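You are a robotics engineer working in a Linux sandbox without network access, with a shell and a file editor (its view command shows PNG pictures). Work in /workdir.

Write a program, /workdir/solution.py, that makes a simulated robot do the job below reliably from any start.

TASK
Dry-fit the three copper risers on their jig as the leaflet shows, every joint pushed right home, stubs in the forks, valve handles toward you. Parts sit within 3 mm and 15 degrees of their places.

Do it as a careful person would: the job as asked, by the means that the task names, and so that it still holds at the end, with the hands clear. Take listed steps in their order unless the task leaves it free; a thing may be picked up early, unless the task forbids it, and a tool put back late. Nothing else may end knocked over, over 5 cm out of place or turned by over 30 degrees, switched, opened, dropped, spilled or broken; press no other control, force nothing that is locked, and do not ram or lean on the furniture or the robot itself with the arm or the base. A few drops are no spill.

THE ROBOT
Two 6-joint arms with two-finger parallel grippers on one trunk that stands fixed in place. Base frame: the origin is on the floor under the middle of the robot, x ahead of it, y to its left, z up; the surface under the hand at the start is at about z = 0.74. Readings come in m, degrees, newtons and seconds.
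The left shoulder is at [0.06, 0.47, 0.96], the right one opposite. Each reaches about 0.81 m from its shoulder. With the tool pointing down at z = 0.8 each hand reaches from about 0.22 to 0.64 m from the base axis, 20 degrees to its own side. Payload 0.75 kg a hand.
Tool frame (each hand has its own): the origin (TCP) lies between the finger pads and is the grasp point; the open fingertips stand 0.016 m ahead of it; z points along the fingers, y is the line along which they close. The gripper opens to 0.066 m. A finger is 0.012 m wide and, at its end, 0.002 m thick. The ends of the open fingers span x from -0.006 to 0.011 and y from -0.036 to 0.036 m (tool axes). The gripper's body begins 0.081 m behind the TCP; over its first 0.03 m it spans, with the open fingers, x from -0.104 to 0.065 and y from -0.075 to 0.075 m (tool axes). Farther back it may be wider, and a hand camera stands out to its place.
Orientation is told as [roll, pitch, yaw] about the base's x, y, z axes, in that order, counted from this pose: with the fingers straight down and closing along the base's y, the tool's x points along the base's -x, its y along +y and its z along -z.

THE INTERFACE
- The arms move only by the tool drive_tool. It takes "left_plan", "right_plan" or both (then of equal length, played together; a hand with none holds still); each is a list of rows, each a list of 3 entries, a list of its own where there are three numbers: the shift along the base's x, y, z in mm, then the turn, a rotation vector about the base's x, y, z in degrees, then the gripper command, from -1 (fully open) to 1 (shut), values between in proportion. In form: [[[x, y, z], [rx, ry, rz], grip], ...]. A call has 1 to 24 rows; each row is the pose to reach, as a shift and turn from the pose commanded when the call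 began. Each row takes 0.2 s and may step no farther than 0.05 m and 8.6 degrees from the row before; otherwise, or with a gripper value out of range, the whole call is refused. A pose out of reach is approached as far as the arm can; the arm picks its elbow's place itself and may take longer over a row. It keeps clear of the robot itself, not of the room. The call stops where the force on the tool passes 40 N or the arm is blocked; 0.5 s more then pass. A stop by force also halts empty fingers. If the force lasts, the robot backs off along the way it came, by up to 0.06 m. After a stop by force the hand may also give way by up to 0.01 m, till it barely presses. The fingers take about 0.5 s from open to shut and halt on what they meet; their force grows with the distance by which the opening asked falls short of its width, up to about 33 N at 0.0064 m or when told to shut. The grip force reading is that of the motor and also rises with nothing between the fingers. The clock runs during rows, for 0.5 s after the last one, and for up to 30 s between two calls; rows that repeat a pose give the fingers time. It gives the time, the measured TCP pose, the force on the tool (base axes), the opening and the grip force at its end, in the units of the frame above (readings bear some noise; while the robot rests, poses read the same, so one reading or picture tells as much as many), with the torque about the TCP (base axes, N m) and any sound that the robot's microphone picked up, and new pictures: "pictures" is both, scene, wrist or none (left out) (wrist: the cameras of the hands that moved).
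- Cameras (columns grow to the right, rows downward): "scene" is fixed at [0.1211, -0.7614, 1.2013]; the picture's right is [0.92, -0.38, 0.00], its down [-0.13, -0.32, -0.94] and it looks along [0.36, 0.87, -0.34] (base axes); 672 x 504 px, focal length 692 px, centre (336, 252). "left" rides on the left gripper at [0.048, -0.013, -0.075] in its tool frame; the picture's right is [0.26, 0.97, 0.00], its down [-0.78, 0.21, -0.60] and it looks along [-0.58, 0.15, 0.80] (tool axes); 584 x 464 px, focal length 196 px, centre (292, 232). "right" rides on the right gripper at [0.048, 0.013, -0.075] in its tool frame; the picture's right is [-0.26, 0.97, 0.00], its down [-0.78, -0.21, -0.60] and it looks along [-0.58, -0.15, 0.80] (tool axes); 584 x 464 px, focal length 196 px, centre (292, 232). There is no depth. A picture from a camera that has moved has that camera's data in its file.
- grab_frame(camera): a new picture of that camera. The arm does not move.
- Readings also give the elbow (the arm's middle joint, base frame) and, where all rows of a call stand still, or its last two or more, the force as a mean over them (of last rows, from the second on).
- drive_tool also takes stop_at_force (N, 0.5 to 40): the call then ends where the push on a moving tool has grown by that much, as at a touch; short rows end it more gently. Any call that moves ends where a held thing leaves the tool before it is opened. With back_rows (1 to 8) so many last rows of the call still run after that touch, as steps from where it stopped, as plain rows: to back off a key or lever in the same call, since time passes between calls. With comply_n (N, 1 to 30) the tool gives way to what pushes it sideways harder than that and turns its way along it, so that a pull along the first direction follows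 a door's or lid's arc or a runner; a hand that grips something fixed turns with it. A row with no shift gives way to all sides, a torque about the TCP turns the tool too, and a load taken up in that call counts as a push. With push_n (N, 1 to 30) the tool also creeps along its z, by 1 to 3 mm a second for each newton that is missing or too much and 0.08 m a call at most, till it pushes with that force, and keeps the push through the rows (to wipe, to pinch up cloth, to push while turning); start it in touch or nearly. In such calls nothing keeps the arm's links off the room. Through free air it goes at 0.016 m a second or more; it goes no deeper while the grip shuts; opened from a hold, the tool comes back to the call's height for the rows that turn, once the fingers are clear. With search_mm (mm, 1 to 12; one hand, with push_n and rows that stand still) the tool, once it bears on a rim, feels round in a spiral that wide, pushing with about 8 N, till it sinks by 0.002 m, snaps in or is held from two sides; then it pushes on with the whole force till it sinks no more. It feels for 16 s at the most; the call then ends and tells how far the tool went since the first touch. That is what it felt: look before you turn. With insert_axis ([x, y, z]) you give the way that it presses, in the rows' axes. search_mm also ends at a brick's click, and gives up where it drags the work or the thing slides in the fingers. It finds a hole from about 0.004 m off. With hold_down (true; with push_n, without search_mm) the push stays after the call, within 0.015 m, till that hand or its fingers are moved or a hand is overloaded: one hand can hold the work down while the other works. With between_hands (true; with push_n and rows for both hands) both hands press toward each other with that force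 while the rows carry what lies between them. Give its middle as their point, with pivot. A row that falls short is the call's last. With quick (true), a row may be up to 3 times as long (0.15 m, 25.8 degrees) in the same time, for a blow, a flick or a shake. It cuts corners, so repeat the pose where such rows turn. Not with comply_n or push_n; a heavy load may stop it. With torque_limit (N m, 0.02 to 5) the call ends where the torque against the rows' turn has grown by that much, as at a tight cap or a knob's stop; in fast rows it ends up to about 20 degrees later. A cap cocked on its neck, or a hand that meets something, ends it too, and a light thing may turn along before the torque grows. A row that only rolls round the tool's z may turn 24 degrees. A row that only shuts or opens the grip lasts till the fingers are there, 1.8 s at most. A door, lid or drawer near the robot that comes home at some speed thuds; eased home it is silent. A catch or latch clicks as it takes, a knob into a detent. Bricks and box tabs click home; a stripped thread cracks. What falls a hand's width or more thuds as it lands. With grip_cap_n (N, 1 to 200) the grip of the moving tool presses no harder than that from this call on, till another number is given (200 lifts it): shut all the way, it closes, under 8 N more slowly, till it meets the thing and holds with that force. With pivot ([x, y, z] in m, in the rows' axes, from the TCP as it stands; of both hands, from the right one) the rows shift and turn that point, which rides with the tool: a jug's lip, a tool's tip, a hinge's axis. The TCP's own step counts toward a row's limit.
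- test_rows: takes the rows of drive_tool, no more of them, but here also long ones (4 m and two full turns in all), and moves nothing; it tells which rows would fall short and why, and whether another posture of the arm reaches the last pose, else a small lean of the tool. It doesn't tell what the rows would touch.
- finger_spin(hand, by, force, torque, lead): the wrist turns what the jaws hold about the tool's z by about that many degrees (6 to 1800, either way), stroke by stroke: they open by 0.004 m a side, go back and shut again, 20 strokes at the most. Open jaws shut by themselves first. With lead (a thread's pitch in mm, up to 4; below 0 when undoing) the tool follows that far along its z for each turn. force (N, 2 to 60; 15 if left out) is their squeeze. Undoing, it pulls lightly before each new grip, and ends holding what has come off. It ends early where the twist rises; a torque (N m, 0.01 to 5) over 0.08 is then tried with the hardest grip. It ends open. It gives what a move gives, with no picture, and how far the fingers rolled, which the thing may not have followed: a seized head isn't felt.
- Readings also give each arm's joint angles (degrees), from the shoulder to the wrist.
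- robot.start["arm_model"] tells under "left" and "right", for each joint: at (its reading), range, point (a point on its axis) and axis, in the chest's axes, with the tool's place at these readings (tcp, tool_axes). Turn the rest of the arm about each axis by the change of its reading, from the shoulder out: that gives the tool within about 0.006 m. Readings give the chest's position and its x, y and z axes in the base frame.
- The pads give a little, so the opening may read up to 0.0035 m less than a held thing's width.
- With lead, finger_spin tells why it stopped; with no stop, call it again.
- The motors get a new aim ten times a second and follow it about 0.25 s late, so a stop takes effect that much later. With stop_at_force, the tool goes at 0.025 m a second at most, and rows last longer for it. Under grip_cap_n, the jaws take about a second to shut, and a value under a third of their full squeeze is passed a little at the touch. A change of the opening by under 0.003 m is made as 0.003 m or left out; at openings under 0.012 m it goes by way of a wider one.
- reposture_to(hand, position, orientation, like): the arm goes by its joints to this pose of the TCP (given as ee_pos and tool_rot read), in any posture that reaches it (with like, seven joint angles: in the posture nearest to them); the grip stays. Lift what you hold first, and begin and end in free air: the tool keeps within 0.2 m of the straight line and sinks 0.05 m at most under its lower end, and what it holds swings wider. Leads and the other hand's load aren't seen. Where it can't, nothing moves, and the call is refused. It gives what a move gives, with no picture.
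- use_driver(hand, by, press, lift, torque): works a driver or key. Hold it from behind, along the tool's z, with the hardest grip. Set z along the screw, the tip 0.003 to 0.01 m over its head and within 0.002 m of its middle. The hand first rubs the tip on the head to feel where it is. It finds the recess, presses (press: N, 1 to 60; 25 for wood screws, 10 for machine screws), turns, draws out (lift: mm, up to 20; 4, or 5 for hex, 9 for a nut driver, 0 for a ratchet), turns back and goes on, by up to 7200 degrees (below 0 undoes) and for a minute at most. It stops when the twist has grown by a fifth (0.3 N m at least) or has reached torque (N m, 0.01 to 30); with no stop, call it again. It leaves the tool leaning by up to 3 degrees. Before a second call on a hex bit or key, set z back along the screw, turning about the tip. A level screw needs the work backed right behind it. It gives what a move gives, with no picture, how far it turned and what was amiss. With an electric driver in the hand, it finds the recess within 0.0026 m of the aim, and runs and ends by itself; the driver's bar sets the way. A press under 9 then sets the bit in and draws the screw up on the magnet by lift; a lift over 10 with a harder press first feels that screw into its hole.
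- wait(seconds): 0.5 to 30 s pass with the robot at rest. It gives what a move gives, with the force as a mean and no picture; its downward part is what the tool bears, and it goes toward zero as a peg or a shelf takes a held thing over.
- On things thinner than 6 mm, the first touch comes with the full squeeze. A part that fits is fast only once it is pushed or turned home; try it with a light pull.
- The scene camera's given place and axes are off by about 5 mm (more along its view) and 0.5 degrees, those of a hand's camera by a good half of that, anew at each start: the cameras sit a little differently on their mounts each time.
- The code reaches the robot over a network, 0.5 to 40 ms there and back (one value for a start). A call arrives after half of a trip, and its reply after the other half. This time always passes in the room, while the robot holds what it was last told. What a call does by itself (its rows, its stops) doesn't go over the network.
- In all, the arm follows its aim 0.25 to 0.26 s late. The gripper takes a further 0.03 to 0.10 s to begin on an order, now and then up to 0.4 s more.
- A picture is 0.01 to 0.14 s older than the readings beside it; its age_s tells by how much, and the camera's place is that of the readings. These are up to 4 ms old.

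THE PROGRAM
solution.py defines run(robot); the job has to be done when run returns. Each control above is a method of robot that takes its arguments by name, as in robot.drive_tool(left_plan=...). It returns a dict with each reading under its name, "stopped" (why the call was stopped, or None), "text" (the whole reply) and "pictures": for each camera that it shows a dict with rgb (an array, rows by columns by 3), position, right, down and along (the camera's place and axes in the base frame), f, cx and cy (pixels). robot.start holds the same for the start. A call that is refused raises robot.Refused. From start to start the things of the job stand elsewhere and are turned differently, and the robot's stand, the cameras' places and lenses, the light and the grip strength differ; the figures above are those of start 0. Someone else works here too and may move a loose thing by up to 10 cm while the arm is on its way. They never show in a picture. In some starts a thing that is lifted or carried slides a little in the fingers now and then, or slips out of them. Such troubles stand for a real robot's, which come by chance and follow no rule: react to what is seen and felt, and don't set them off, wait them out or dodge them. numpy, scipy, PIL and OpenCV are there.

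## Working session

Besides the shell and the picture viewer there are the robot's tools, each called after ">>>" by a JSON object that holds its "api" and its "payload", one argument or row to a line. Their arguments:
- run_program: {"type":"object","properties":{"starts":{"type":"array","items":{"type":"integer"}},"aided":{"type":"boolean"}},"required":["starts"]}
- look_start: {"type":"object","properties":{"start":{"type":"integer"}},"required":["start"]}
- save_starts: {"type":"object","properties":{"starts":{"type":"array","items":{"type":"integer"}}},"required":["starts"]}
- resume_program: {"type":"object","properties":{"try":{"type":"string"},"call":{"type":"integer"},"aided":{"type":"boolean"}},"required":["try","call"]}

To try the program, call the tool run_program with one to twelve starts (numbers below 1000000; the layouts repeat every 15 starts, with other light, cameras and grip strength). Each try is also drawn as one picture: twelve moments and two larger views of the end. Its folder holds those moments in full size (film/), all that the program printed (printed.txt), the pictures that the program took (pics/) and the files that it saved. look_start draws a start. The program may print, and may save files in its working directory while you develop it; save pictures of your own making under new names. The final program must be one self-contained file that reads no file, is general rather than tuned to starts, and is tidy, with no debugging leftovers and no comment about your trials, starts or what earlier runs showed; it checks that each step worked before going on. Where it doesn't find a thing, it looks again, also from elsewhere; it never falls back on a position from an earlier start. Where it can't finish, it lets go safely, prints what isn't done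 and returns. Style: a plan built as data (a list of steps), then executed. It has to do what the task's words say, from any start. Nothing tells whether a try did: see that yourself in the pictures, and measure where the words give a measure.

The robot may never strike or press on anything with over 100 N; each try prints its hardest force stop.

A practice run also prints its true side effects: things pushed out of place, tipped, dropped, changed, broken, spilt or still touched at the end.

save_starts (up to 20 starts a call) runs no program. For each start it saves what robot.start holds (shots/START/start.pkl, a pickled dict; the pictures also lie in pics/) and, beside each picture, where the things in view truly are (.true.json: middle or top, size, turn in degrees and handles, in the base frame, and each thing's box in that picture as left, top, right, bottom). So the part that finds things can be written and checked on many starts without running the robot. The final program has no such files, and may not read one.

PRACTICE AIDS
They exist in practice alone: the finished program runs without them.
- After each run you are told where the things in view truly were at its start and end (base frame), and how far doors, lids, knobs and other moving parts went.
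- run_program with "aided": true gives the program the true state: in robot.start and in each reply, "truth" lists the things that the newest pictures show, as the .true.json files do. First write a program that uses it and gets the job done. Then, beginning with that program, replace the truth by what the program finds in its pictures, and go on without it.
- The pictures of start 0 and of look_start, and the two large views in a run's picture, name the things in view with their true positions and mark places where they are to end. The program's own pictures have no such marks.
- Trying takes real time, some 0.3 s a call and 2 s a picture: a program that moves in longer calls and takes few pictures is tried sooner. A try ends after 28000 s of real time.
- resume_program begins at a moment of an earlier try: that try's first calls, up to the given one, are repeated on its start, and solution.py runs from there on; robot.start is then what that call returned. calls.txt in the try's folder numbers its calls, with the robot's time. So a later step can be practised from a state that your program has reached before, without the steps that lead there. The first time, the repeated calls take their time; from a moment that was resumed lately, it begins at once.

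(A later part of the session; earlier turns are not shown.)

```bash
cd /workdir; cat src/a_base.py src/b_shapes.py
```

```text
"""Dry-fits the three copper risers on their jig.

Both hands first photograph the bench. The pictures calibrate the arms and give the places of the jig, the
leaflet and the parts. Then the steps in PLAN are done in turn: one hand brings a part to its joint, the other
hand's camera measures part and joint, and the part is eased in, pushed home and checked in new pictures.

Lengths are in metres and angles in radians, except in the tables of shapes (mm) and where a name says degrees.
"""
import itertools
from collections import Counter, namedtuple
from functools import cached_property

import cv2
import numpy as np
from scipy.linalg import block_diag
from scipy.sparse.csgraph import dijkstra
from scipy.spatial import ConvexHull
from scipy.spatial.transform import Rotation

MM, DEG = 1e-3, np.pi / 180
X, Y, Z = np.eye(3)
RNG = np.random.default_rng(0)


class Trouble(Exception):
    """A step did not work out."""


class Missing(Trouble):
    """The map has no part of a kind that is needed."""


class Lost(Trouble):
    """A part is not where the map has it."""

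    def __init__(self, part):
        super().__init__(f"a {part.name} is not where it was")
        self.part = part


# ---------------------------------------------------------------- frames

def norm(v):
    return np.linalg.norm(v, axis=-1)


def unit(v):
    return v / np.maximum(norm(v), 1e-12)[..., None]


def turn(axis, angle):
    """Rotation matrices about a coordinate axis (0, 1 or 2)."""
    c, s = np.cos(angle), np.sin(angle)
    i, j = (axis + 1) % 3, (axis + 2) % 3
    R = np.zeros(np.shape(angle) + (3, 3))
    R[..., axis, axis], R[..., i, i], R[..., j, j], R[..., j, i], R[..., i, j] = 1, c, c, s, -s
    return R


def from_rotvec(w):
    return Rotation.from_rotvec(w).as_matrix()


def to_rotvec(R):
    return Rotation.from_matrix(R).as_rotvec()


def frame(R=np.eye(3), p=(0, 0, 0)):
    T = np.zeros(np.broadcast_shapes(np.shape(R)[:-2], np.shape(p)[:-1]) + (4, 4))
    T[..., :3, :3], T[..., :3, 3], T[..., 3, 3] = R, p, 1
    return T


def shift(p):
    return frame(p=p)


def inv(T):
    R = np.swapaxes(T[..., :3, :3], -1, -2)
    return frame(R, -(R @ T[..., :3, 3:])[..., 0])


def apply(T, points):
    return np.asarray(points) @ T[:3, :3].T + T[:3, 3]


def placed(T, points):
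    """Points carried by frames, one frame to each point."""
    return (T[..., :3, :3] @ np.asarray(points)[..., None])[..., 0] + T[..., :3, 3]


def twisted(T, x):
    """T shifted by x[:3] and turned about its own origin by x[3:]."""
    return frame(from_rotvec(x[3:]) @ T[:3, :3], T[:3, 3] + x[:3])


def twist_between(A, B):
    return np.r_[B[:3, 3] - A[:3, 3], to_rotvec(B[:3, :3] @ A[:3, :3].T)]


def angle_between(a, b):
    return np.arccos(np.clip((unit(a) * unit(b)).sum(-1), -1, 1))


def swing(a, b):
    """The least rotation that takes direction a to direction b."""
    return from_rotvec(unit(np.cross(a, b)) * angle_between(a, b)[..., None])


def grid(*axes):
    return [a.ravel() for a in np.meshgrid(*axes, indexing="ij")]


def leaning(azimuth, tilt, roll):
    """Tool axes that lean from straight down toward an azimuth. Roll 0 has the camera under the fingers."""
    return turn(2, azimuth) @ turn(1, -tilt) @ np.diag([-1.0, 1, -1]) @ turn(2, roll)


# ---------------------------------------------------------------- arm kinematics

UPPER, FORE, HAND, CRANK = np.hypot(0.3, 0.06), 0.3, 0.1997, np.arctan2(0.06, 0.3)
TOOL_AXES = turn(1, np.pi / 2)
LOWEST = np.radians([-120, -80, 20, -171, 12, -171])
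HIGHEST = np.radians([120, 69.5, 165, 171, 120, 171])


def chain(shoulder, q):
    """Tool frame, and a point and the direction of each joint's axis."""
    q = np.moveaxis(q, -1, 0)
    waist = turn(2, q[0])
    elbow = shoulder + (waist @ turn(1, q[1] + CRANK))[..., 2] * UPPER
    fore = waist @ turn(1, q[1] + q[2] - np.pi / 2) @ turn(0, q[3])
    wrist = elbow + fore[..., 0] * FORE
    hand = fore @ turn(1, q[4]) @ turn(0, q[5])
    base = shoulder + 0 * elbow
    points = np.stack([base, base, elbow, wrist, wrist, wrist], -2)
    axes = np.stack([waist[..., 2], waist[..., 1], waist[..., 1], fore[..., 0], fore[..., 1], hand[..., 0]], -2)
    return frame(hand @ TOOL_AXES, wrist + hand[..., 0] * HAND), points, axes


def inverse(shoulder, T):
    """Joint angles for tool frames, with the wrist bent the positive way; NaN out of reach."""
    w = T[..., :3, 3] - T[..., :3, 2] * HAND - shoulder
    cosine = (norm(w) ** 2 - UPPER ** 2 - FORE ** 2) / (2 * UPPER * FORE)
    bend = np.arccos(np.where(np.abs(cosine) < 1, cosine, np.nan))
    waist = np.arctan2(w[..., 1], w[..., 0])
    lift = np.arctan2(norm(w[..., :2]), w[..., 2]) - np.arctan2(FORE * np.sin(bend), UPPER + FORE * cosine)
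    M = turn(1, np.pi / 2 - lift - bend) @ turn(2, -waist) @ T[..., :3, :3] @ TOOL_AXES.T
    return np.stack([waist, lift - CRANK, bend + CRANK, np.arctan2(M[..., 1, 0], -M[..., 2, 0]),
                     np.arccos(M[..., 0, 0].clip(-1, 1)), np.arctan2(M[..., 0, 1], M[..., 0, 2])], -1)


def strain(q):
    """How awkward postures are: 0 well inside the joints' ranges, infinite outside."""
    room = np.nan_to_num(np.minimum(q - LOWEST, HIGHEST - q), nan=-1) / DEG
    cost = (np.clip(1 - room / [20, 15, 30, 15, 15, 15], 0, 1) ** 2).sum(-1)
    return np.where(room.min(-1) > 0, cost, np.inf)


# ---------------------------------------------------------------- solids
# A solid tells its distance from points, whether it hides them, its surface, and its outline as seen from an eye.

class Rod:
    """A cylinder from a to b. `lines` names its visible edges: s sides, a and b rims, A and B bores."""

    def __init__(self, a, b, diameter, lines="sab", bore=0):
        self.a, self.b, self.lines = np.array(a) * MM, np.array(b) * MM, lines
        self.radius, self.bore, self.length = diameter * MM / 2, bore * MM / 2, norm(self.b - self.a)
        self.axis = unit(self.b - self.a)
        self.across = np.linalg.svd(self.axis[None])[2][1:]
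        self.corners = np.vstack([end + self.radius * self.ring(1, 0.4) for end in (self.a, self.b)])

    def ring(self, radius, step):
        t = np.linspace(0, 2 * np.pi, max(8, int(2 * np.pi * radius / step)), endpoint=False)
        return np.c_[np.cos(t), np.sin(t)] @ self.across

    def surface(self, step):
        ring = self.ring(self.radius, step)
        return np.vstack([c + self.radius * ring for c in np.linspace(self.a, self.b, int(self.length / step) + 2)]
                         + [c + self.radius / 2 * ring[::2] for c in (self.a, self.b)])

    def distance(self, points):
        d = points - self.a
        along = d @ self.axis
        side = np.sqrt(np.maximum(np.einsum("ij,ij->i", d, d) - along ** 2, 0)) - self.radius
        end = np.abs(along - self.length / 2) - self.length / 2
        return np.minimum(np.maximum(side, end), 0) + np.sqrt(np.maximum(side, 0) ** 2 + np.maximum(end, 0) ** 2)

    def hides(self, points, eye, grow):
        o, d = points - self.a, eye - points
        o_along, d_along = o @ self.axis, d @ self.axis + 1e-12
        o, d = o - o_along[..., None] * self.axis, d - d_along[..., None] * self.axis
        a, b, c = (d * d).sum(-1) + 1e-15, (o * d).sum(-1), (o * o).sum(-1) - (self.radius + grow) ** 2
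        root = np.sqrt(np.maximum(b * b - a * c, 0))
        t0, t1 = (-grow - o_along) / d_along, (self.length + grow - o_along) / d_along
        enter = np.maximum((-b - root) / a, np.minimum(t0, t1))
        leave = np.minimum((-b + root) / a, np.maximum(t0, t1))
        return np.maximum(enter, 0) < np.minimum(leave, 1)

    def outline(self, eye, step):
        """Pairs of points on the edges and the edges' directions there."""
        toward = eye - self.a - (eye - self.a) @ self.axis * self.axis
        if "s" in self.lines and norm(toward) > 1.2 * self.radius:
            c, toward = self.radius / norm(toward), unit(toward)
            n = max(2, int(self.length / step))
            spine = self.a + np.outer((np.arange(n) + 0.5) / n, self.b - self.a)
            for sign in (1, -1):
                out = c * toward + sign * np.sqrt(1 - c * c) * np.cross(self.axis, toward)
                yield spine + self.radius * out, np.tile(self.axis, (n, 1))
        for key in self.lines.replace("s", ""):
            radius = self.radius if key.islower() else self.bore
            ring = self.ring(radius, step)
            yield (self.a if key in "aA" else self.b) + radius * ring, np.cross(self.axis, ring)


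class Hull:
    """The convex hull of some corners. It shows its sharp edges and its silhouette."""

    def __init__(self, corners, lines=True, sharp=40 * DEG):
        self.corners, self.lines = np.array(corners, float) * MM, lines
        hull = ConvexHull(self.corners)
        self.planes, self.faces = np.unique(hull.equations.round(7), axis=0), self.corners[hull.simplices]
        folds = [(np.delete(hull.simplices[i], k), (i, j)) for i, others in enumerate(hull.neighbors)
                 for k, j in enumerate(others) if i < j and hull.equations[i, :3] @ hull.equations[j, :3] < 0.999]
        ends, sides = np.moveaxis(folds, 1, 0)
        self.edges, self.sides = self.corners[ends], hull.equations[sides]
        self.sharp = angle_between(self.sides[:, 0, :3], self.sides[:, 1, :3]) > sharp

    def surface(self, step):
        u, v = grid(*[np.linspace(0, 1, int(2 * np.ptp(self.corners, axis=0).max() / step) + 2)] * 2)
        points = np.vstack([self.corners] + [np.linspace(a, b, 60) for a, b in self.edges]
                           + [np.c_[u, v, 1 - u - v][u + v <= 1] @ face for face in self.faces])
        return points[np.unique((points / step).round(), axis=0, return_index=True)[1]]

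    def distance(self, points):
        return (self.planes[:, :3] @ points.T + self.planes[:, 3:]).max(0)

    def hides(self, points, eye, grow):
        height = points @ self.planes[:, :3].T + self.planes[:, 3] - grow
        slope = (eye - points) @ self.planes[:, :3].T + 1e-12
        t = -height / slope
        return np.where(slope < 0, t, 0).max(-1).clip(0) < np.where(slope > 0, t, 1).min(-1).clip(max=1)

    def outline(self, eye, step):
        for a, b in self.edges[self.sharp | ((self.sides @ np.r_[eye, 1]).prod(1) < 0)] if self.lines else ():
            n = round(norm(b - a) / step)
            if n:
                yield a + np.outer((np.arange(n) + 0.5) / n, b - a), np.tile(unit(b - a), (n, 1))


def box(xs, ys, zs, lines=True):
    return Hull(list(itertools.product(xs, ys, zs)), lines)


def upright(z0, z1, diameter, lines="sab", bore=0):
    return Rod((0, 0, z0), (0, 0, z1), diameter, lines, bore)


def lathe(profile, sides=16):
    """A smooth solid through rings given as (height, diameter)."""
    return Hull([turn(2, 2 * np.pi * i / sides) @ (0, d / 2, z) for z, d in profile for i in range(sides)], sharp=55 * DEG)


class Shape:
    """A union of solids. When it moves, points `step` mm apart stand for it and keep `pad` mm of extra room."""

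    def __init__(self, *solids, step=4, pad=0):
        self.solids, self.step, self.pad = solids, step * MM, pad * MM
        corners = np.vstack([s.corners for s in solids])
        self.middle, self.half = (corners.min(0) + corners.max(0)) / 2, np.ptp(corners, axis=0) / 2

    @cached_property
    def skin(self):
        points = np.vstack([s.surface(self.step) for s in self.solids])
        return points[self.distance(points) > -0.5 * MM]

    @cached_property
    def bunches(self):
        bunches = [self.skin]
        while len(bunches[0]) > 20:
            bunches = [half for b in bunches for half in np.array_split(b[b[:, np.ptp(b, axis=0).argmax()].argsort()], 2)]
        return np.array([np.resize(b, (20, 3)) for b in bunches])

    def distance(self, points):
        return np.min([s.distance(points) for s in self.solids], axis=0)

    def hides(self, T, points, eye, grow):
        back = inv(T)
        points, eye = apply(back, points), apply(back, eye)
        near = norm(np.cross(self.middle - eye, unit(points - eye))) < norm(self.half) + 3 * MM
        if near.any():
            eye = np.broadcast_to(eye, points.shape)[near]
            near[near] = np.any([s.hides(points[near], eye, grow) for s in self.solids], axis=0)
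        return near

    def outline(self, T, eye, step):
        eye = apply(inv(T), eye)
        points, directions = zip(*[line for s in self.solids for line in s.outline(eye, step)])
        return apply(T, np.vstack(points)), np.vstack(directions) @ T[:3, :3].T


class Thing:
    """A shape at a place."""

    def __init__(self, name, shape, T):
        self.name, self.shape, self.T = name, shape, T

    @property
    def middle(self):
        return apply(self.T, self.shape.middle)


def clearance(movers, things, enough):
    """How far, up to `enough`, shapes stay from the things. `movers` pairs each shape with its frames."""
    frames = np.stack([T for _, T in movers], 1)
    owner = np.repeat(np.arange(len(movers)), [len(shape.bunches) for shape, _ in movers])
    bunches, pads = np.vstack([shape.bunches for shape, _ in movers]), np.array([s.pad for s, _ in movers])[owner]
    radii = norm(bunches - bunches.mean(1, keepdims=True)).max(1) + pads
    centres = np.hstack([shape.bunches.mean(1) @ np.swapaxes(T[:, :3, :3], 1, 2) + T[:, None, :3, 3] for shape, T in movers])
    room = np.full(len(frames), enough)
    for thing in things if len(frames) else ():
        back, shape = inv(thing.T), thing.shape
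        local = apply(back, centres.reshape(-1, 3)).reshape(centres.shape)
        x, y, z = np.moveaxis(np.abs(local - shape.middle) - shape.half, -1, 0)
        i, k = np.nonzero((np.maximum(np.maximum(x, y), z) - radii < room[:, None]) & (room[:, None] > -5 * MM))
        if len(i):
            close = shape.distance(local[i, k]) - radii[k] < room[i]
            i, k = i[close], k[close]
            T = back @ frames[i, owner[k]]
            points = bunches[k] @ np.swapaxes(T[:, :3, :3], 1, 2) + T[:, None, :3, 3]
            np.minimum.at(room, i, shape.distance(points.reshape(-1, 3)).reshape(-1, 20).min(1) - pads[k])
    return room


def overlap(part, things, by):
    points = apply(part.T, np.vstack([part.shape.skin] + [solid.corners.mean(0) for solid in part.shape.solids]))
    return any(thing.shape.distance(apply(inv(thing.T), points)).min() < -by for thing in things
               if norm(thing.middle - part.middle) < norm(thing.shape.half) + norm(part.shape.half))


def hidden(points, eye, things, grow=0):
    return np.any([t.shape.hides(t.T, points, eye, grow) for t in things] + [np.zeros(points.shape[:-1], bool)], axis=0)


# ---------------------------------------------------------------- the gripper (tool frame, mm)

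FINGERS = [Shape(Hull([(x * k, sign * y, z) for k in (1, -1) for x, ys, z in (
    (5.3, (0.8, 3), 16), (28, (6.6, 27), -50), (20, (8, 27), -76)) for y in ys])) for sign in (1, -1)]
PALM = Shape(box((-25, 25), (-75, 75), (-100, -76)), box((25, 65), (-28, 28), (-105, -68)),
             box((-110, -25), (-22, 22), (-140, -85)), box((-35, 35), (-40, 40), (-235, -100)), step=11, pad=4)
FOREARM = Shape(Rod((0, 0, 0), (-300, 0, 0), 70), step=22, pad=10)
OPEN = 0.066
EYE, GAZE = np.array([48, 0, -75]) * MM, np.array([-0.59, 0, 0.81])


def hand(T, opening):
    """The gripper's shapes with their frames."""
    return [(PALM, T)] + [(finger, T @ shift(np.multiply.outer(opening, side * Y / 2)))
                          for finger, side in zip(FINGERS, (1, -1))]


def fingers(opening):
    return [Thing("finger", shape, T) for shape, T in hand(np.eye(4), opening)[1:]]


def lowest(T, opening):
    """The height of the gripper's lowest corner."""
    palm, finger = np.vstack([s.corners for s in PALM.solids]), np.vstack([f.solids[0].corners for f in FINGERS])
    return T[:, 2, 3] + np.minimum((palm @ T[:, 2, :3].T).min(0) - 2 * PALM.pad,
                                   (finger @ T[:, 2, :3].T).min(0) - np.abs(T[:, 2, 1]) * opening / 2)


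# ---------------------------------------------------------------- the kit (mm)

SOCKET, PIPE, BORE, SLEEVE = 12.7, 15.9, 14.0, 17.3
RISERS = {"hot": 80, "cold": 0, "return": -80}
COLLAR, BOARD, LEG = 22, 18, 28.5


class Kind(Shape):
    """A kind of part. Its origin is the middle of the end that goes on first, and it goes on along its -z.

    `holds` are the places to take it by (middle, axis, width, degrees between grasps round the axis),
    `flip` turns it into its own likeness, and `rests` are the ways it stands or lies on the bench.
    """

    def __init__(self, solids, holds, rests, flip=None, round=True):
        super().__init__(*solids)
        self.holds, self.round = holds, round
        self.likenesses = np.array([np.eye(4)] + ([] if flip is None else [flip]))
        self.rests = [frame(R, -(R @ self.middle) * (1, 1, 0) - Z * (self.skin @ R[2]).min()) for R in rests]

    def spins_freely(self, T):
        """Whether turning the part about the vertical changes nothing."""
        return self.round and abs(T[2, 2]) > 0.9

    @cached_property
    def grasps(self):
        """The ways to hold the part with no other touch: tool frame, width held, and the middle of the hold."""
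        rows = []
        for middle, axis, diameter, step in self.holds:
            spin, lean, past = grid(np.arange(0, 360, 360 if self.round else step), np.arange(-170, 181, 10), (2, 8, 12))
            R = swing(Z, axis) @ turn(2, spin * DEG) @ leaning(0, lean * DEG, 0)
            rows += [(T, diameter * MM, middle * MM) for T in frame(R, (middle - R[:, :, 2] * past[:, None]) * MM)]
        grasps = np.rec.array(rows, dtype=[("tool", float, (4, 4)), ("width", float), ("middle", float, 3)])
        for back, wider, need in ((0, 0, -0.3), (0, 10, 2), (15, 10, 2), (30, 10, 2)):
            movers = hand(grasps.tool @ shift(-back * MM * Z), grasps.width + wider * MM)
            grasps = grasps[clearance(movers, [Thing("", self, np.eye(4))], 3 * MM) > need * MM]
        return grasps

    @cached_property
    def carrying(self):
        """What each grasp costs for carrying: a shallow hold, a hold far from the middle."""
        grasps = self.grasps
        return (norm(grasps.middle - grasps.tool[:, :3, 3]) / (14 * MM)) ** 2 + norm(grasps.middle - self.middle) / (60 * MM)

    @cached_property
    def joining(self):
        """What each grasp costs at a joint: also a long lever, and a poor view of the joint from the hand's camera."""
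        grasps = self.grasps
        eyes = placed(grasps.tool, EYE)
        toward = unit(eyes * (1, 1, 0) + 1e-6)
        probes = np.stack([(10 * np.cos(a) * toward + 10 * np.sin(a) * np.cross(Z, toward) + z * Z) * MM
                           for a in (-1.3, 0, 1.3) for z in (3, -5)], 1)
        local = placed(inv(grasps.tool)[:, None], probes)
        unseen = (hidden(local, EYE, fingers(np.median(grasps.width)), 2 * MM) | (angle_between(local - EYE, GAZE) > 47 * DEG)
                  | self.hides(np.eye(4), probes, eyes[:, None], -1.5 * MM))
        return (self.carrying + norm(grasps.middle) / (18 * MM) + 4 * grasps.tool[:, 2, 1] ** 2
                + 4 * unseen.mean(1) + 3 * unit(eyes)[:, 2] ** 4)


STANDING, LYING, FLAT = np.eye(3), turn(1, np.pi / 2), turn(0, np.pi / 2)


def on_axis(heights, diameter):
    return [(z * Z, Z, diameter, 15) for z in heights]


def end_for_end(length):
    return frame(turn(0, np.pi), length * MM * Z)


def tube(length, rests):
    return Kind([upright(0, length, PIPE, "sabAB", BORE)], on_axis(np.arange(length - 6, 10, -7), PIPE),
                rests, end_for_end(length))


def tee():
    return Kind([upright(0, SOCKET, SLEEVE, "saA", 16), upright(SOCKET, 50 - SOCKET, 16.2, "s"),
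                 upright(50 - SOCKET, 50, SLEEVE, "sbB", 16), Rod((0, 0, 25), (SOCKET - 25, 0, 25), 16.2, "s"),
                 Rod((SOCKET - 25, 0, 25), (-25, 0, 25), SLEEVE, "sbB", 16)],
                on_axis((6, 44), SLEEVE) + [(np.array([-19, 0, 25]), X, SLEEVE, 15)], [FLAT, STANDING], end_for_end(50), False)


def elbow():
    t, r = np.linspace(0, np.pi / 2, 5), LEG - SOCKET
    bend = np.c_[r * np.cos(t) - r, 0 * t, SOCKET + r * np.sin(t)]
    return Kind([upright(0, SOCKET, SLEEVE, "saA", 16), Rod((-r, 0, LEG), (-LEG, 0, LEG), SLEEVE, "sbB", 16)]
                + [Rod(a, b, 16.2, "s") for a, b in zip(bend, bend[1:])],
                on_axis([7], SLEEVE) + [(np.array([7 - LEG, 0, LEG]), X, SLEEVE, 15)], [FLAT],
                frame(np.array([Z, -Y, X]), LEG * MM * (Z - X)), False)


def valve():
    wing = [(x, y, 24.5 + z) for y in (-3.2, 3.2) for x, z in (
        (-19, 0), (-23, 20), (-26, 21), (-32, 21), (-35, 18), (-23, -20), (-26, -21), (-32, -21), (-35, -18))]
    return Kind([upright(0, 13, 21.4, "sa"), upright(13, 27, 26, "sa"), lathe([(27, 29), (36, 29)], 6),
                 upright(36, 49, 21.4, "sbB", 16.5), box((-34.5, -16.5), (-7, 7), (17.3, 31.7)), Hull(wing, sharp=100 * DEG)],
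                on_axis((7, 43), 21.4) + on_axis([20], 26) + [(np.array([-29, 0, 38]), Z, 6.4, 180)],
                [STANDING, FLAT, FLAT.T], None, False)


def arrester():
    return Kind([upright(0, 22, PIPE, "sa"), lathe([(20.5, 15), (26, 26.2), (69, 26.2), (75, 23), (78.5, 15), (79.5, 6)], 20)],
                on_axis((33, 42, 51, 60, 66), 26), [STANDING, LYING])


JIG = Shape(box((-80, 35), (-120, 120), (-BOARD, 0)), *[Rod((0, y, 0), (0, y, 4), 48, "b") for y in RISERS.values()],
            *[box((-50, -46), y + np.array(ys), zs) for y in RISERS.values()
              for ys, zs in (((-14, 14), (0, 79)), ((-14, -9), (79, 93)), ((9, 14), (79, 93)))])
FLANGE = Shape(upright(4, COLLAR, 22.3, "sbB", 16))
FLANGES = {riser: shift(np.array([0, y, 25 - LEG if riser == "return" else 0]) * MM) for riser, y in RISERS.items()}
DEPTHS = {"medium tube": 11.7, "cap": 13.7}
TOPS = {"flange": COLLAR, "medium tube": 65, "long tube": 95, "short tube": 45, "tee": 50, "red valve": 49, "blue valve": 49}
BRANCHES = {"tee": 25, "elbow": LEG}
KINDS = {
    "medium tube": tube(65, [STANDING, LYING]), "long tube": tube(95, [LYING]),
    "short tube": tube(45, [STANDING, LYING]), "tee": tee(), "elbow": elbow(),
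    "cap": Kind([upright(0, 14.5, SLEEVE)], on_axis((8, 11), SLEEVE), [STANDING, LYING]),
    "red valve": valve(), "blue valve": valve(), "arrester": arrester(),
}


def depth(part):
    """How deep a part goes into its joint, by its name."""
    return DEPTHS.get(part, SOCKET) * MM


def outlet(base, part):
    """Where a part sits when it is home, in the frame of the one that takes it (both by name)."""
    if part == "long tube":
        return frame(turn(1, -np.pi / 2), np.array([SOCKET - BRANCHES[base], 0, BRANCHES[base]]) * MM)
    return shift((TOPS[base] * MM - depth(part)) * Z)


# What stands fixed round the jig, in the jig's frame: the bench, the tube rack and cradle, and the next stations.
BENCH_HEIGHT = 0.74
BENCH = Shape(box((-312, 500), (-900, 900), (-60, -BOARD), False))
RACK = Shape(box((-155, 32), (152, 239), (-BOARD, 10)))
RACK_HOLES = shift(np.array([(x, y, -12.5) for x in (-137, -89, -41, 7) for y in (172, 218)]) * MM)
CRADLE = Shape(box((-125, 13), (-218, -160), (-BOARD, -12)))
NEIGHBOURS = [Shape(box(xs, ys, (-BOARD, top), False)) for xs, ys, top in (
    ((-136, -10), (304, 357), 78), ((-10, 50), (304, 357), 28), ((-58, 58), (400, 700), 150), ((-180, -128), (380, 700), 60),
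    ((-258, -222), (332, 700), 10), ((-270, -148), (-362, -260), 14), ((-98, 18), (-340, -302), 40), ((-200, 60), (-700, -380), 110))]
PLINTH = Shape(box((-300, 205), (-700, 700), (0, 840), False))
```

```bash
cd /workdir; cat src/h_work.py
```

```text
# ---------------------------------------------------------------- handling parts

class Handler(Planner):
    """Takes loose parts and sets them down."""

    def sights(self, arm, part):
        """Correct a resting part's place by a look from close by. Tells whether it is there."""
        view = self.look(arm)
        share = fit([view], opaque(self.things()), {part: on_bench(part, 3)}, shaky=(0.01, 0.01))[part]
        _, redness, warmth = view.tones[view.covered([part]) * view.unscreened > 0].T
        return share > 0.35 and np.mean((redness < -0.15) & (warmth > -0.25)) < 0.25

    def approach(self, arm, visit):
        self.park(self.other(arm))
        self.set_jaws(arm, visit.opening)
        self.go(arm, arm.solve(visit.tool @ shift(-BACK_OFF * Z)))

    def grip(self, arm, part, grasp, tool):
        """Shut the jaws on a part and check its width."""
        self.slide(arm, tool)
        self.settle(arm, tool, np.zeros(3), tool[:3, 2], 1.2 * MM, 1.5 * MM)
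        self.set_jaws(arm, 0)
        if not -4.5 * MM < arm.width - part.shape.grasps.width[grasp] < 2.5 * MM:
            self.let_go(arm, part.shape.grasps.width[grasp])
            raise Lost(part)
        arm.held, arm.grasp, arm.grip, arm.bias = part, grasp, inv(part.shape.grasps.tool[grasp]), np.eye(4)

    def let_go(self, arm, width=0):
        self.ease(arm)
        arm.held = None
        self.set_jaws(arm, min(max(arm.width + 2 * MM, width) + GAPE, OPEN))
        self.slide(arm, arm.pose() @ shift(-BACK_OFF * Z))

    def take(self, part, move):
        arm, visit = move.arm, move.visits[0]
        part.T = visit.pose
        self.approach(arm, visit)
        if not self.sights(arm, part):
            raise Lost(part)
        self.grip(arm, part, move.grasp, part.T @ inv(visit.pose) @ visit.tool)
        self.slide(arm, shift(visit.way[-1]) @ arm.pose())

    def in_grip(self, arm, doubt):
        """The spread of a held part."""
        tool = arm.pose()
        return spread(tool[:3, :3], np.multiply((2, 1, 2), doubt), np.multiply((2, 3, 2), doubt), tool[:3, 3] - arm.held.T[:3, 3])

    def set_down(self, arm, visit):
        """Lower the held part till it bears lightly on the bench, and leave it there."""
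        part, tool = arm.held, visit.pose @ inv(arm.grip)
        self.go(arm, arm.solve(shift(visit.way[-1]) @ tool))
        self.slide(arm, shift(5 * MM * Z) @ tool)
        self.push(arm, shift(-min(lowest((inv(self.bench) @ tool)[None], 0)[0], 2.5 * MM) * Z) @ tool, Z, 1.5)
        rest = shift((part.middle - apply(visit.pose, part.shape.middle)) * (1, 1, 0)) @ visit.pose
        self.let_go(arm)
        part.T = rest

    def stow(self, arm):
        """Set the held part down anywhere, as it is held."""
        merit = np.where(np.arange(len(arm.held.shape.grasps)) == arm.grasp, 0, np.inf)
        moves = [move for stage in self.stages(arm.held) if (move := choose_grasp([arm], [stage], merit))]
        if not moves:
            raise Trouble(f"there is no place to set the {arm.held.name} down")
        self.set_down(arm, min(moves, key=lambda move: move.cost).visits[0])

    def unblocked(self, part, move):
        """The part and its move, or those of a part that has to be moved out of the way first."""
        chosen, visits = [part], list(move.visits)
        while blockers := [thing for visit in move.visits for thing in visit.blockers if thing not in chosen]:
            clearing = self.staging(blockers[0], self.last_use(blockers[0]), shunned=visits)
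            if not clearing:
                break
            part, move = blockers[0], clearing
            chosen, visits = chosen + [part], visits + move.visits
        return part, move

    def carry(self, part, move):
        self.take(part, move)
        self.set_down(move.arm, move.visits[1])

    def fetch(self, step):
        """Get a part for a step into a hand, held as the joint needs it. Gives the hand's move."""
        for _ in range(8):
            wanted, move, direct = self.next_move(step)
            part, move = self.unblocked(wanted, move)
            if direct and part is wanted:
                self.take(part, move)
                return move
            self.carry(part, move)
        raise Trouble(f"the {step.part} does not come to hand")

    def make_room(self):
        """Move the parts that the risers would shut in to where they stay in reach."""
        for wanted in [part for part in self.loose if self.crowds_jig(part)]:
            while self.crowds_jig(wanted) and self.shut_in(wanted) and (move := self.staging(wanted, self.last_use(wanted))):
                self.carry(*self.unblocked(wanted, move))


# ---------------------------------------------------------------- making joints

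GAP, FORK = 4 * MM, 48 * MM
STIR = (0.5, 0.7, 0.7, 0.7, 0.5)
SPIRAL = (*np.linspace(0.5, 2.2, 13), 1.6, 0.8)


def apart(T, seat):
    """How far a part's end is out from its seat, and how far aside."""
    x, y, z = (inv(seat) @ T)[:3, 3]
    return z, np.hypot(x, y)


class Fitter(Handler):
    """Joins a held part to its riser under the other hand's camera."""

    def watch(self, arm, step, visit, spent=()):
        """Bring the other camera to where it sees the joint from the side, across the holder's line of sight."""
        observer, part, seat = self.other(arm), arm.held, visit.pose
        tool, probes = seat @ inv(arm.grip), apply(seat, np.vstack([ring(9 * MM, z * MM) for z in (6, 24)]))
        stops = [arm.things(arm.solve(T)) for T in (shift(visit.way[1]) @ tool, tool, tool @ shift(-BACK_OFF * Z))]
        sights = unit(np.array([apply(tool, EYE), *spent]) - probes.mean(0))
        self.go(observer, *viewpoints(
            observer, probes, self.things() + sum(stops, arm.things()) + [Thing(part.name, part.shape, seat)],
            opaque(self.things(part, self.mounted[step.riser, step.base])) + stops[0],
            lambda way: 4 * (way @ seat[:3, 2] - 0.15) ** 2 + 4 * ((way @ sights.T) ** 2).sum(1), (0.09, 0.3)))

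    def on_riser(self, key, pushed=False):
        """Put a mounted part at its place, to be fitted from there. Gives its spread."""
        part = self.mounted[key]
        part.T = self.places[key]
        if key[1] == "flange":
            return spread(np.eye(3), 0.3, 0.2)
        spin = 0.1 if part.shape.spins_freely(part.T) else 4
        return spread(np.eye(3), (3.5 if pushed else 1.5, 1.5, 1), (2, 3, spin), part.middle - part.T[:3, 3])

    def measure(self, arm, step, pose, doubt):
        """Fit the held part and the one that takes it in both cameras. Gives the seat, as the holding arm counts it."""
        part, base = arm.held, self.mounted[step.riser, step.base]
        views = [self.look(arm), self.look(self.other(arm))]
        believed, loose = views[0].T, {base: self.on_riser((step.riser, step.base), is_level(pose)), part: self.in_grip(arm, doubt)}
        views[0].T, part.T = inv(arm.bias) @ believed, inv(arm.bias) @ part.T
        shares = fit(views, opaque(self.things()), loose, [thing for thing in self.landmarks if thing is not base])
        arm.bias = believed @ inv(views[0].T)
        part.T = arm.bias @ part.T
        arm.grip = inv(arm.pose()) @ part.T
        if min(shares.values()) < 0.3:
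            return None
        mouth, axis = apply(base.T @ outlet(step.base, step.part), depth(step.part) * Z), pose[:3, 2]
        if step.part == "long tube":
            fork = apply(self.places[step.riser, "flange"], -FORK * X)
            axis = unit(unit((fork - mouth) * (1, 1, 0)) + 2 * DEG * Z)
        elif step.part == "cap":
            axis = base.T[:3, 2]
        return arm.bias @ frame(swing(pose[:3, 2], axis) @ pose[:3, :3], mouth - depth(step.part) * axis)

    def hover(self, arm, seat, out, lift=0):
        """Hold the part so far out from its seat."""
        T = shift(lift * Z) @ seat @ shift(out * Z) @ inv(arm.grip)
        if norm(twist_between(arm.pose(), T) / np.repeat((10 * MM, 4 * DEG), 3)) > 1:
            self.slide(arm, T, 6 * MM)
        self.settle(arm, T, arm.grip[:3, 3], seat[:3, 2], 1.2 * MM, 2 * MM)

    def advance(self, arm, seat, out, force, radii=()):
        """Push the held part on till it is so far out from its seat. Tells how far out it is."""
        self.push(arm, seat @ shift(out * Z) @ inv(arm.grip), seat[:3, 2], force, radii)
        return apart(arm.held.T, seat)[0]

    def peck(self, arm, seat, firm):
        """Try the part in the mouth; on a firm mouth, feel round for it. Tells whether it seems to have gone in."""
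        mouth = depth(arm.held.name)
        self.hover(arm, seat, mouth + GAP)
        out = self.advance(arm, seat, mouth - (2 if firm else 6 if is_level(seat) else 4.5) * MM, 0.5)
        if firm and out > mouth - 2.5 * MM:
            out = self.advance(arm, seat, mouth - 2 * MM, 2.5, SPIRAL)
        return out < mouth - 2.5 * MM

    def press_home(self, arm, seat):
        """Push an entered part to the bottom of its socket, then hold it at ease where it belongs."""
        if is_level(seat):
            self.advance(arm, seat, -2 * MM, 2)
            self.advance(arm, seat, -4 * MM, 4, STIR)
            out = -MM
        else:
            if self.advance(arm, seat, MM, 2, STIR) < 6 * MM:
                self.advance(arm, seat, -0.5 * MM, 5, STIR)
            out = apart(arm.held.T, seat)[0]
        self.slide(arm, seat @ shift(out * Z) @ inv(arm.grip), 4 * MM, free=False)

    def join(self, arm, step, visit):
        """Measure and act by turns till the held part is home."""
        mouth, rest, spent, doubt, misses = depth(step.part), None, [], 1.5, 0
        self.watch(arm, step, visit)
        for _ in range(30):
            seat = self.measure(arm, step, visit.pose, doubt)
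            if seat is None:
                doubt, misses = 3, misses + 4
            else:
                (out, aside), doubt = apart(arm.held.T, seat), 1
                if out < 1.5 * MM and aside < 2.5 * MM:
                    return
                if out < mouth - 2 * MM and aside < 2 * MM:
                    self.press_home(arm, seat if rest is None else rest)
                elif out < mouth + MM:
                    self.hover(arm, seat if rest is None else rest, mouth + GAP)
                    misses += 1 if is_level(seat) else 3
                elif aside > 2.5 * MM or out > mouth + 2.5 * GAP:
                    if step.part == "long tube" and aside > 10 * MM:
                        self.hover(arm, seat, mouth + GAP, 17 * MM)
                    self.hover(arm, seat, mouth + GAP)
                else:
                    rest = seat
                    any(self.peck(arm, seat, step.base == "flange") for _ in range(1 if is_level(seat) else 3))
            if misses > 4:
                spent, misses = spent + [self.other(arm).camera()[:3, 3]], 0
                self.watch(arm, step, visit, spent)
        raise Trouble(f"the {step.part} does not go home on the {step.riser} riser")

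    def gauge(self, keys, views):
        """Fit mounted parts in views. Tells the share of each that was found."""
        loose = {self.mounted[key]: self.on_riser(key) for key in keys}
        shares = fit(views, opaque(self.things()), loose, [thing for thing in self.landmarks if thing not in loose])
        return {key: shares[self.mounted[key]] for key in keys}

    def withdraw(self, arm, visit):
        """Draw the held part out of its joint, and out of the fork."""
        if apart(arm.held.T, visit.pose)[1] < 15 * MM:
            for offset in visit.way[1:]:
                self.slide(arm, shift(offset) @ visit.pose @ inv(arm.grip), 6 * MM, free=False)

    def mount(self, step):
        move = self.fetch(step)
        arm, visit, part = move.arm, move.visits[1], move.arm.held
        self.go(arm, arm.solve(shift(visit.way[-1]) @ visit.pose @ inv(arm.grip)))
        try:
            self.join(arm, step, visit)
        except Trouble:
            if arm.holds():
                self.withdraw(arm, visit)
            raise
        self.loose.remove(part)
        self.mounted[step.riser, step.part] = part
        self.let_go(arm)
        self.gauge([(step.riser, step.base), (step.riser, step.part)], [self.look(arm), self.look(self.other(arm))])
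        self.park(self.other(arm))


# ---------------------------------------------------------------- the whole job

TRIES = 6


class Job(Fitter):
    """Works through the plan, and puts right what goes wrong."""

    def recover(self, trouble):
        """Empty the hands, and look for the parts whose places are no longer known."""
        lost = [trouble.part] if isinstance(trouble, Lost) else []
        for arm in self.arms:
            if arm.held and not arm.holds():
                lost.append(arm.held)
                arm.held = None
            elif arm.held:
                self.stow(arm)
        self.loose = [part for part in self.loose if part not in lost]
        if lost or isinstance(trouble, Missing):
            self.search(near=lost[0].middle if lost else None)

    def persist(self, action, *arguments):
        """Do something, recovering and trying again when it goes wrong."""
        trouble = None
        for _ in range(TRIES):
            try:
                if trouble:
                    self.recover(trouble)
                return action(*arguments)
            except Trouble as new:
                print(f"Trying again: {new}.")
                trouble = new
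        raise trouble

    def work(self):
        self.persist(self.make_room)
        for step in PLAN:
            if (step.riser, step.part) not in self.mounted:
                self.persist(self.mount, step)
```

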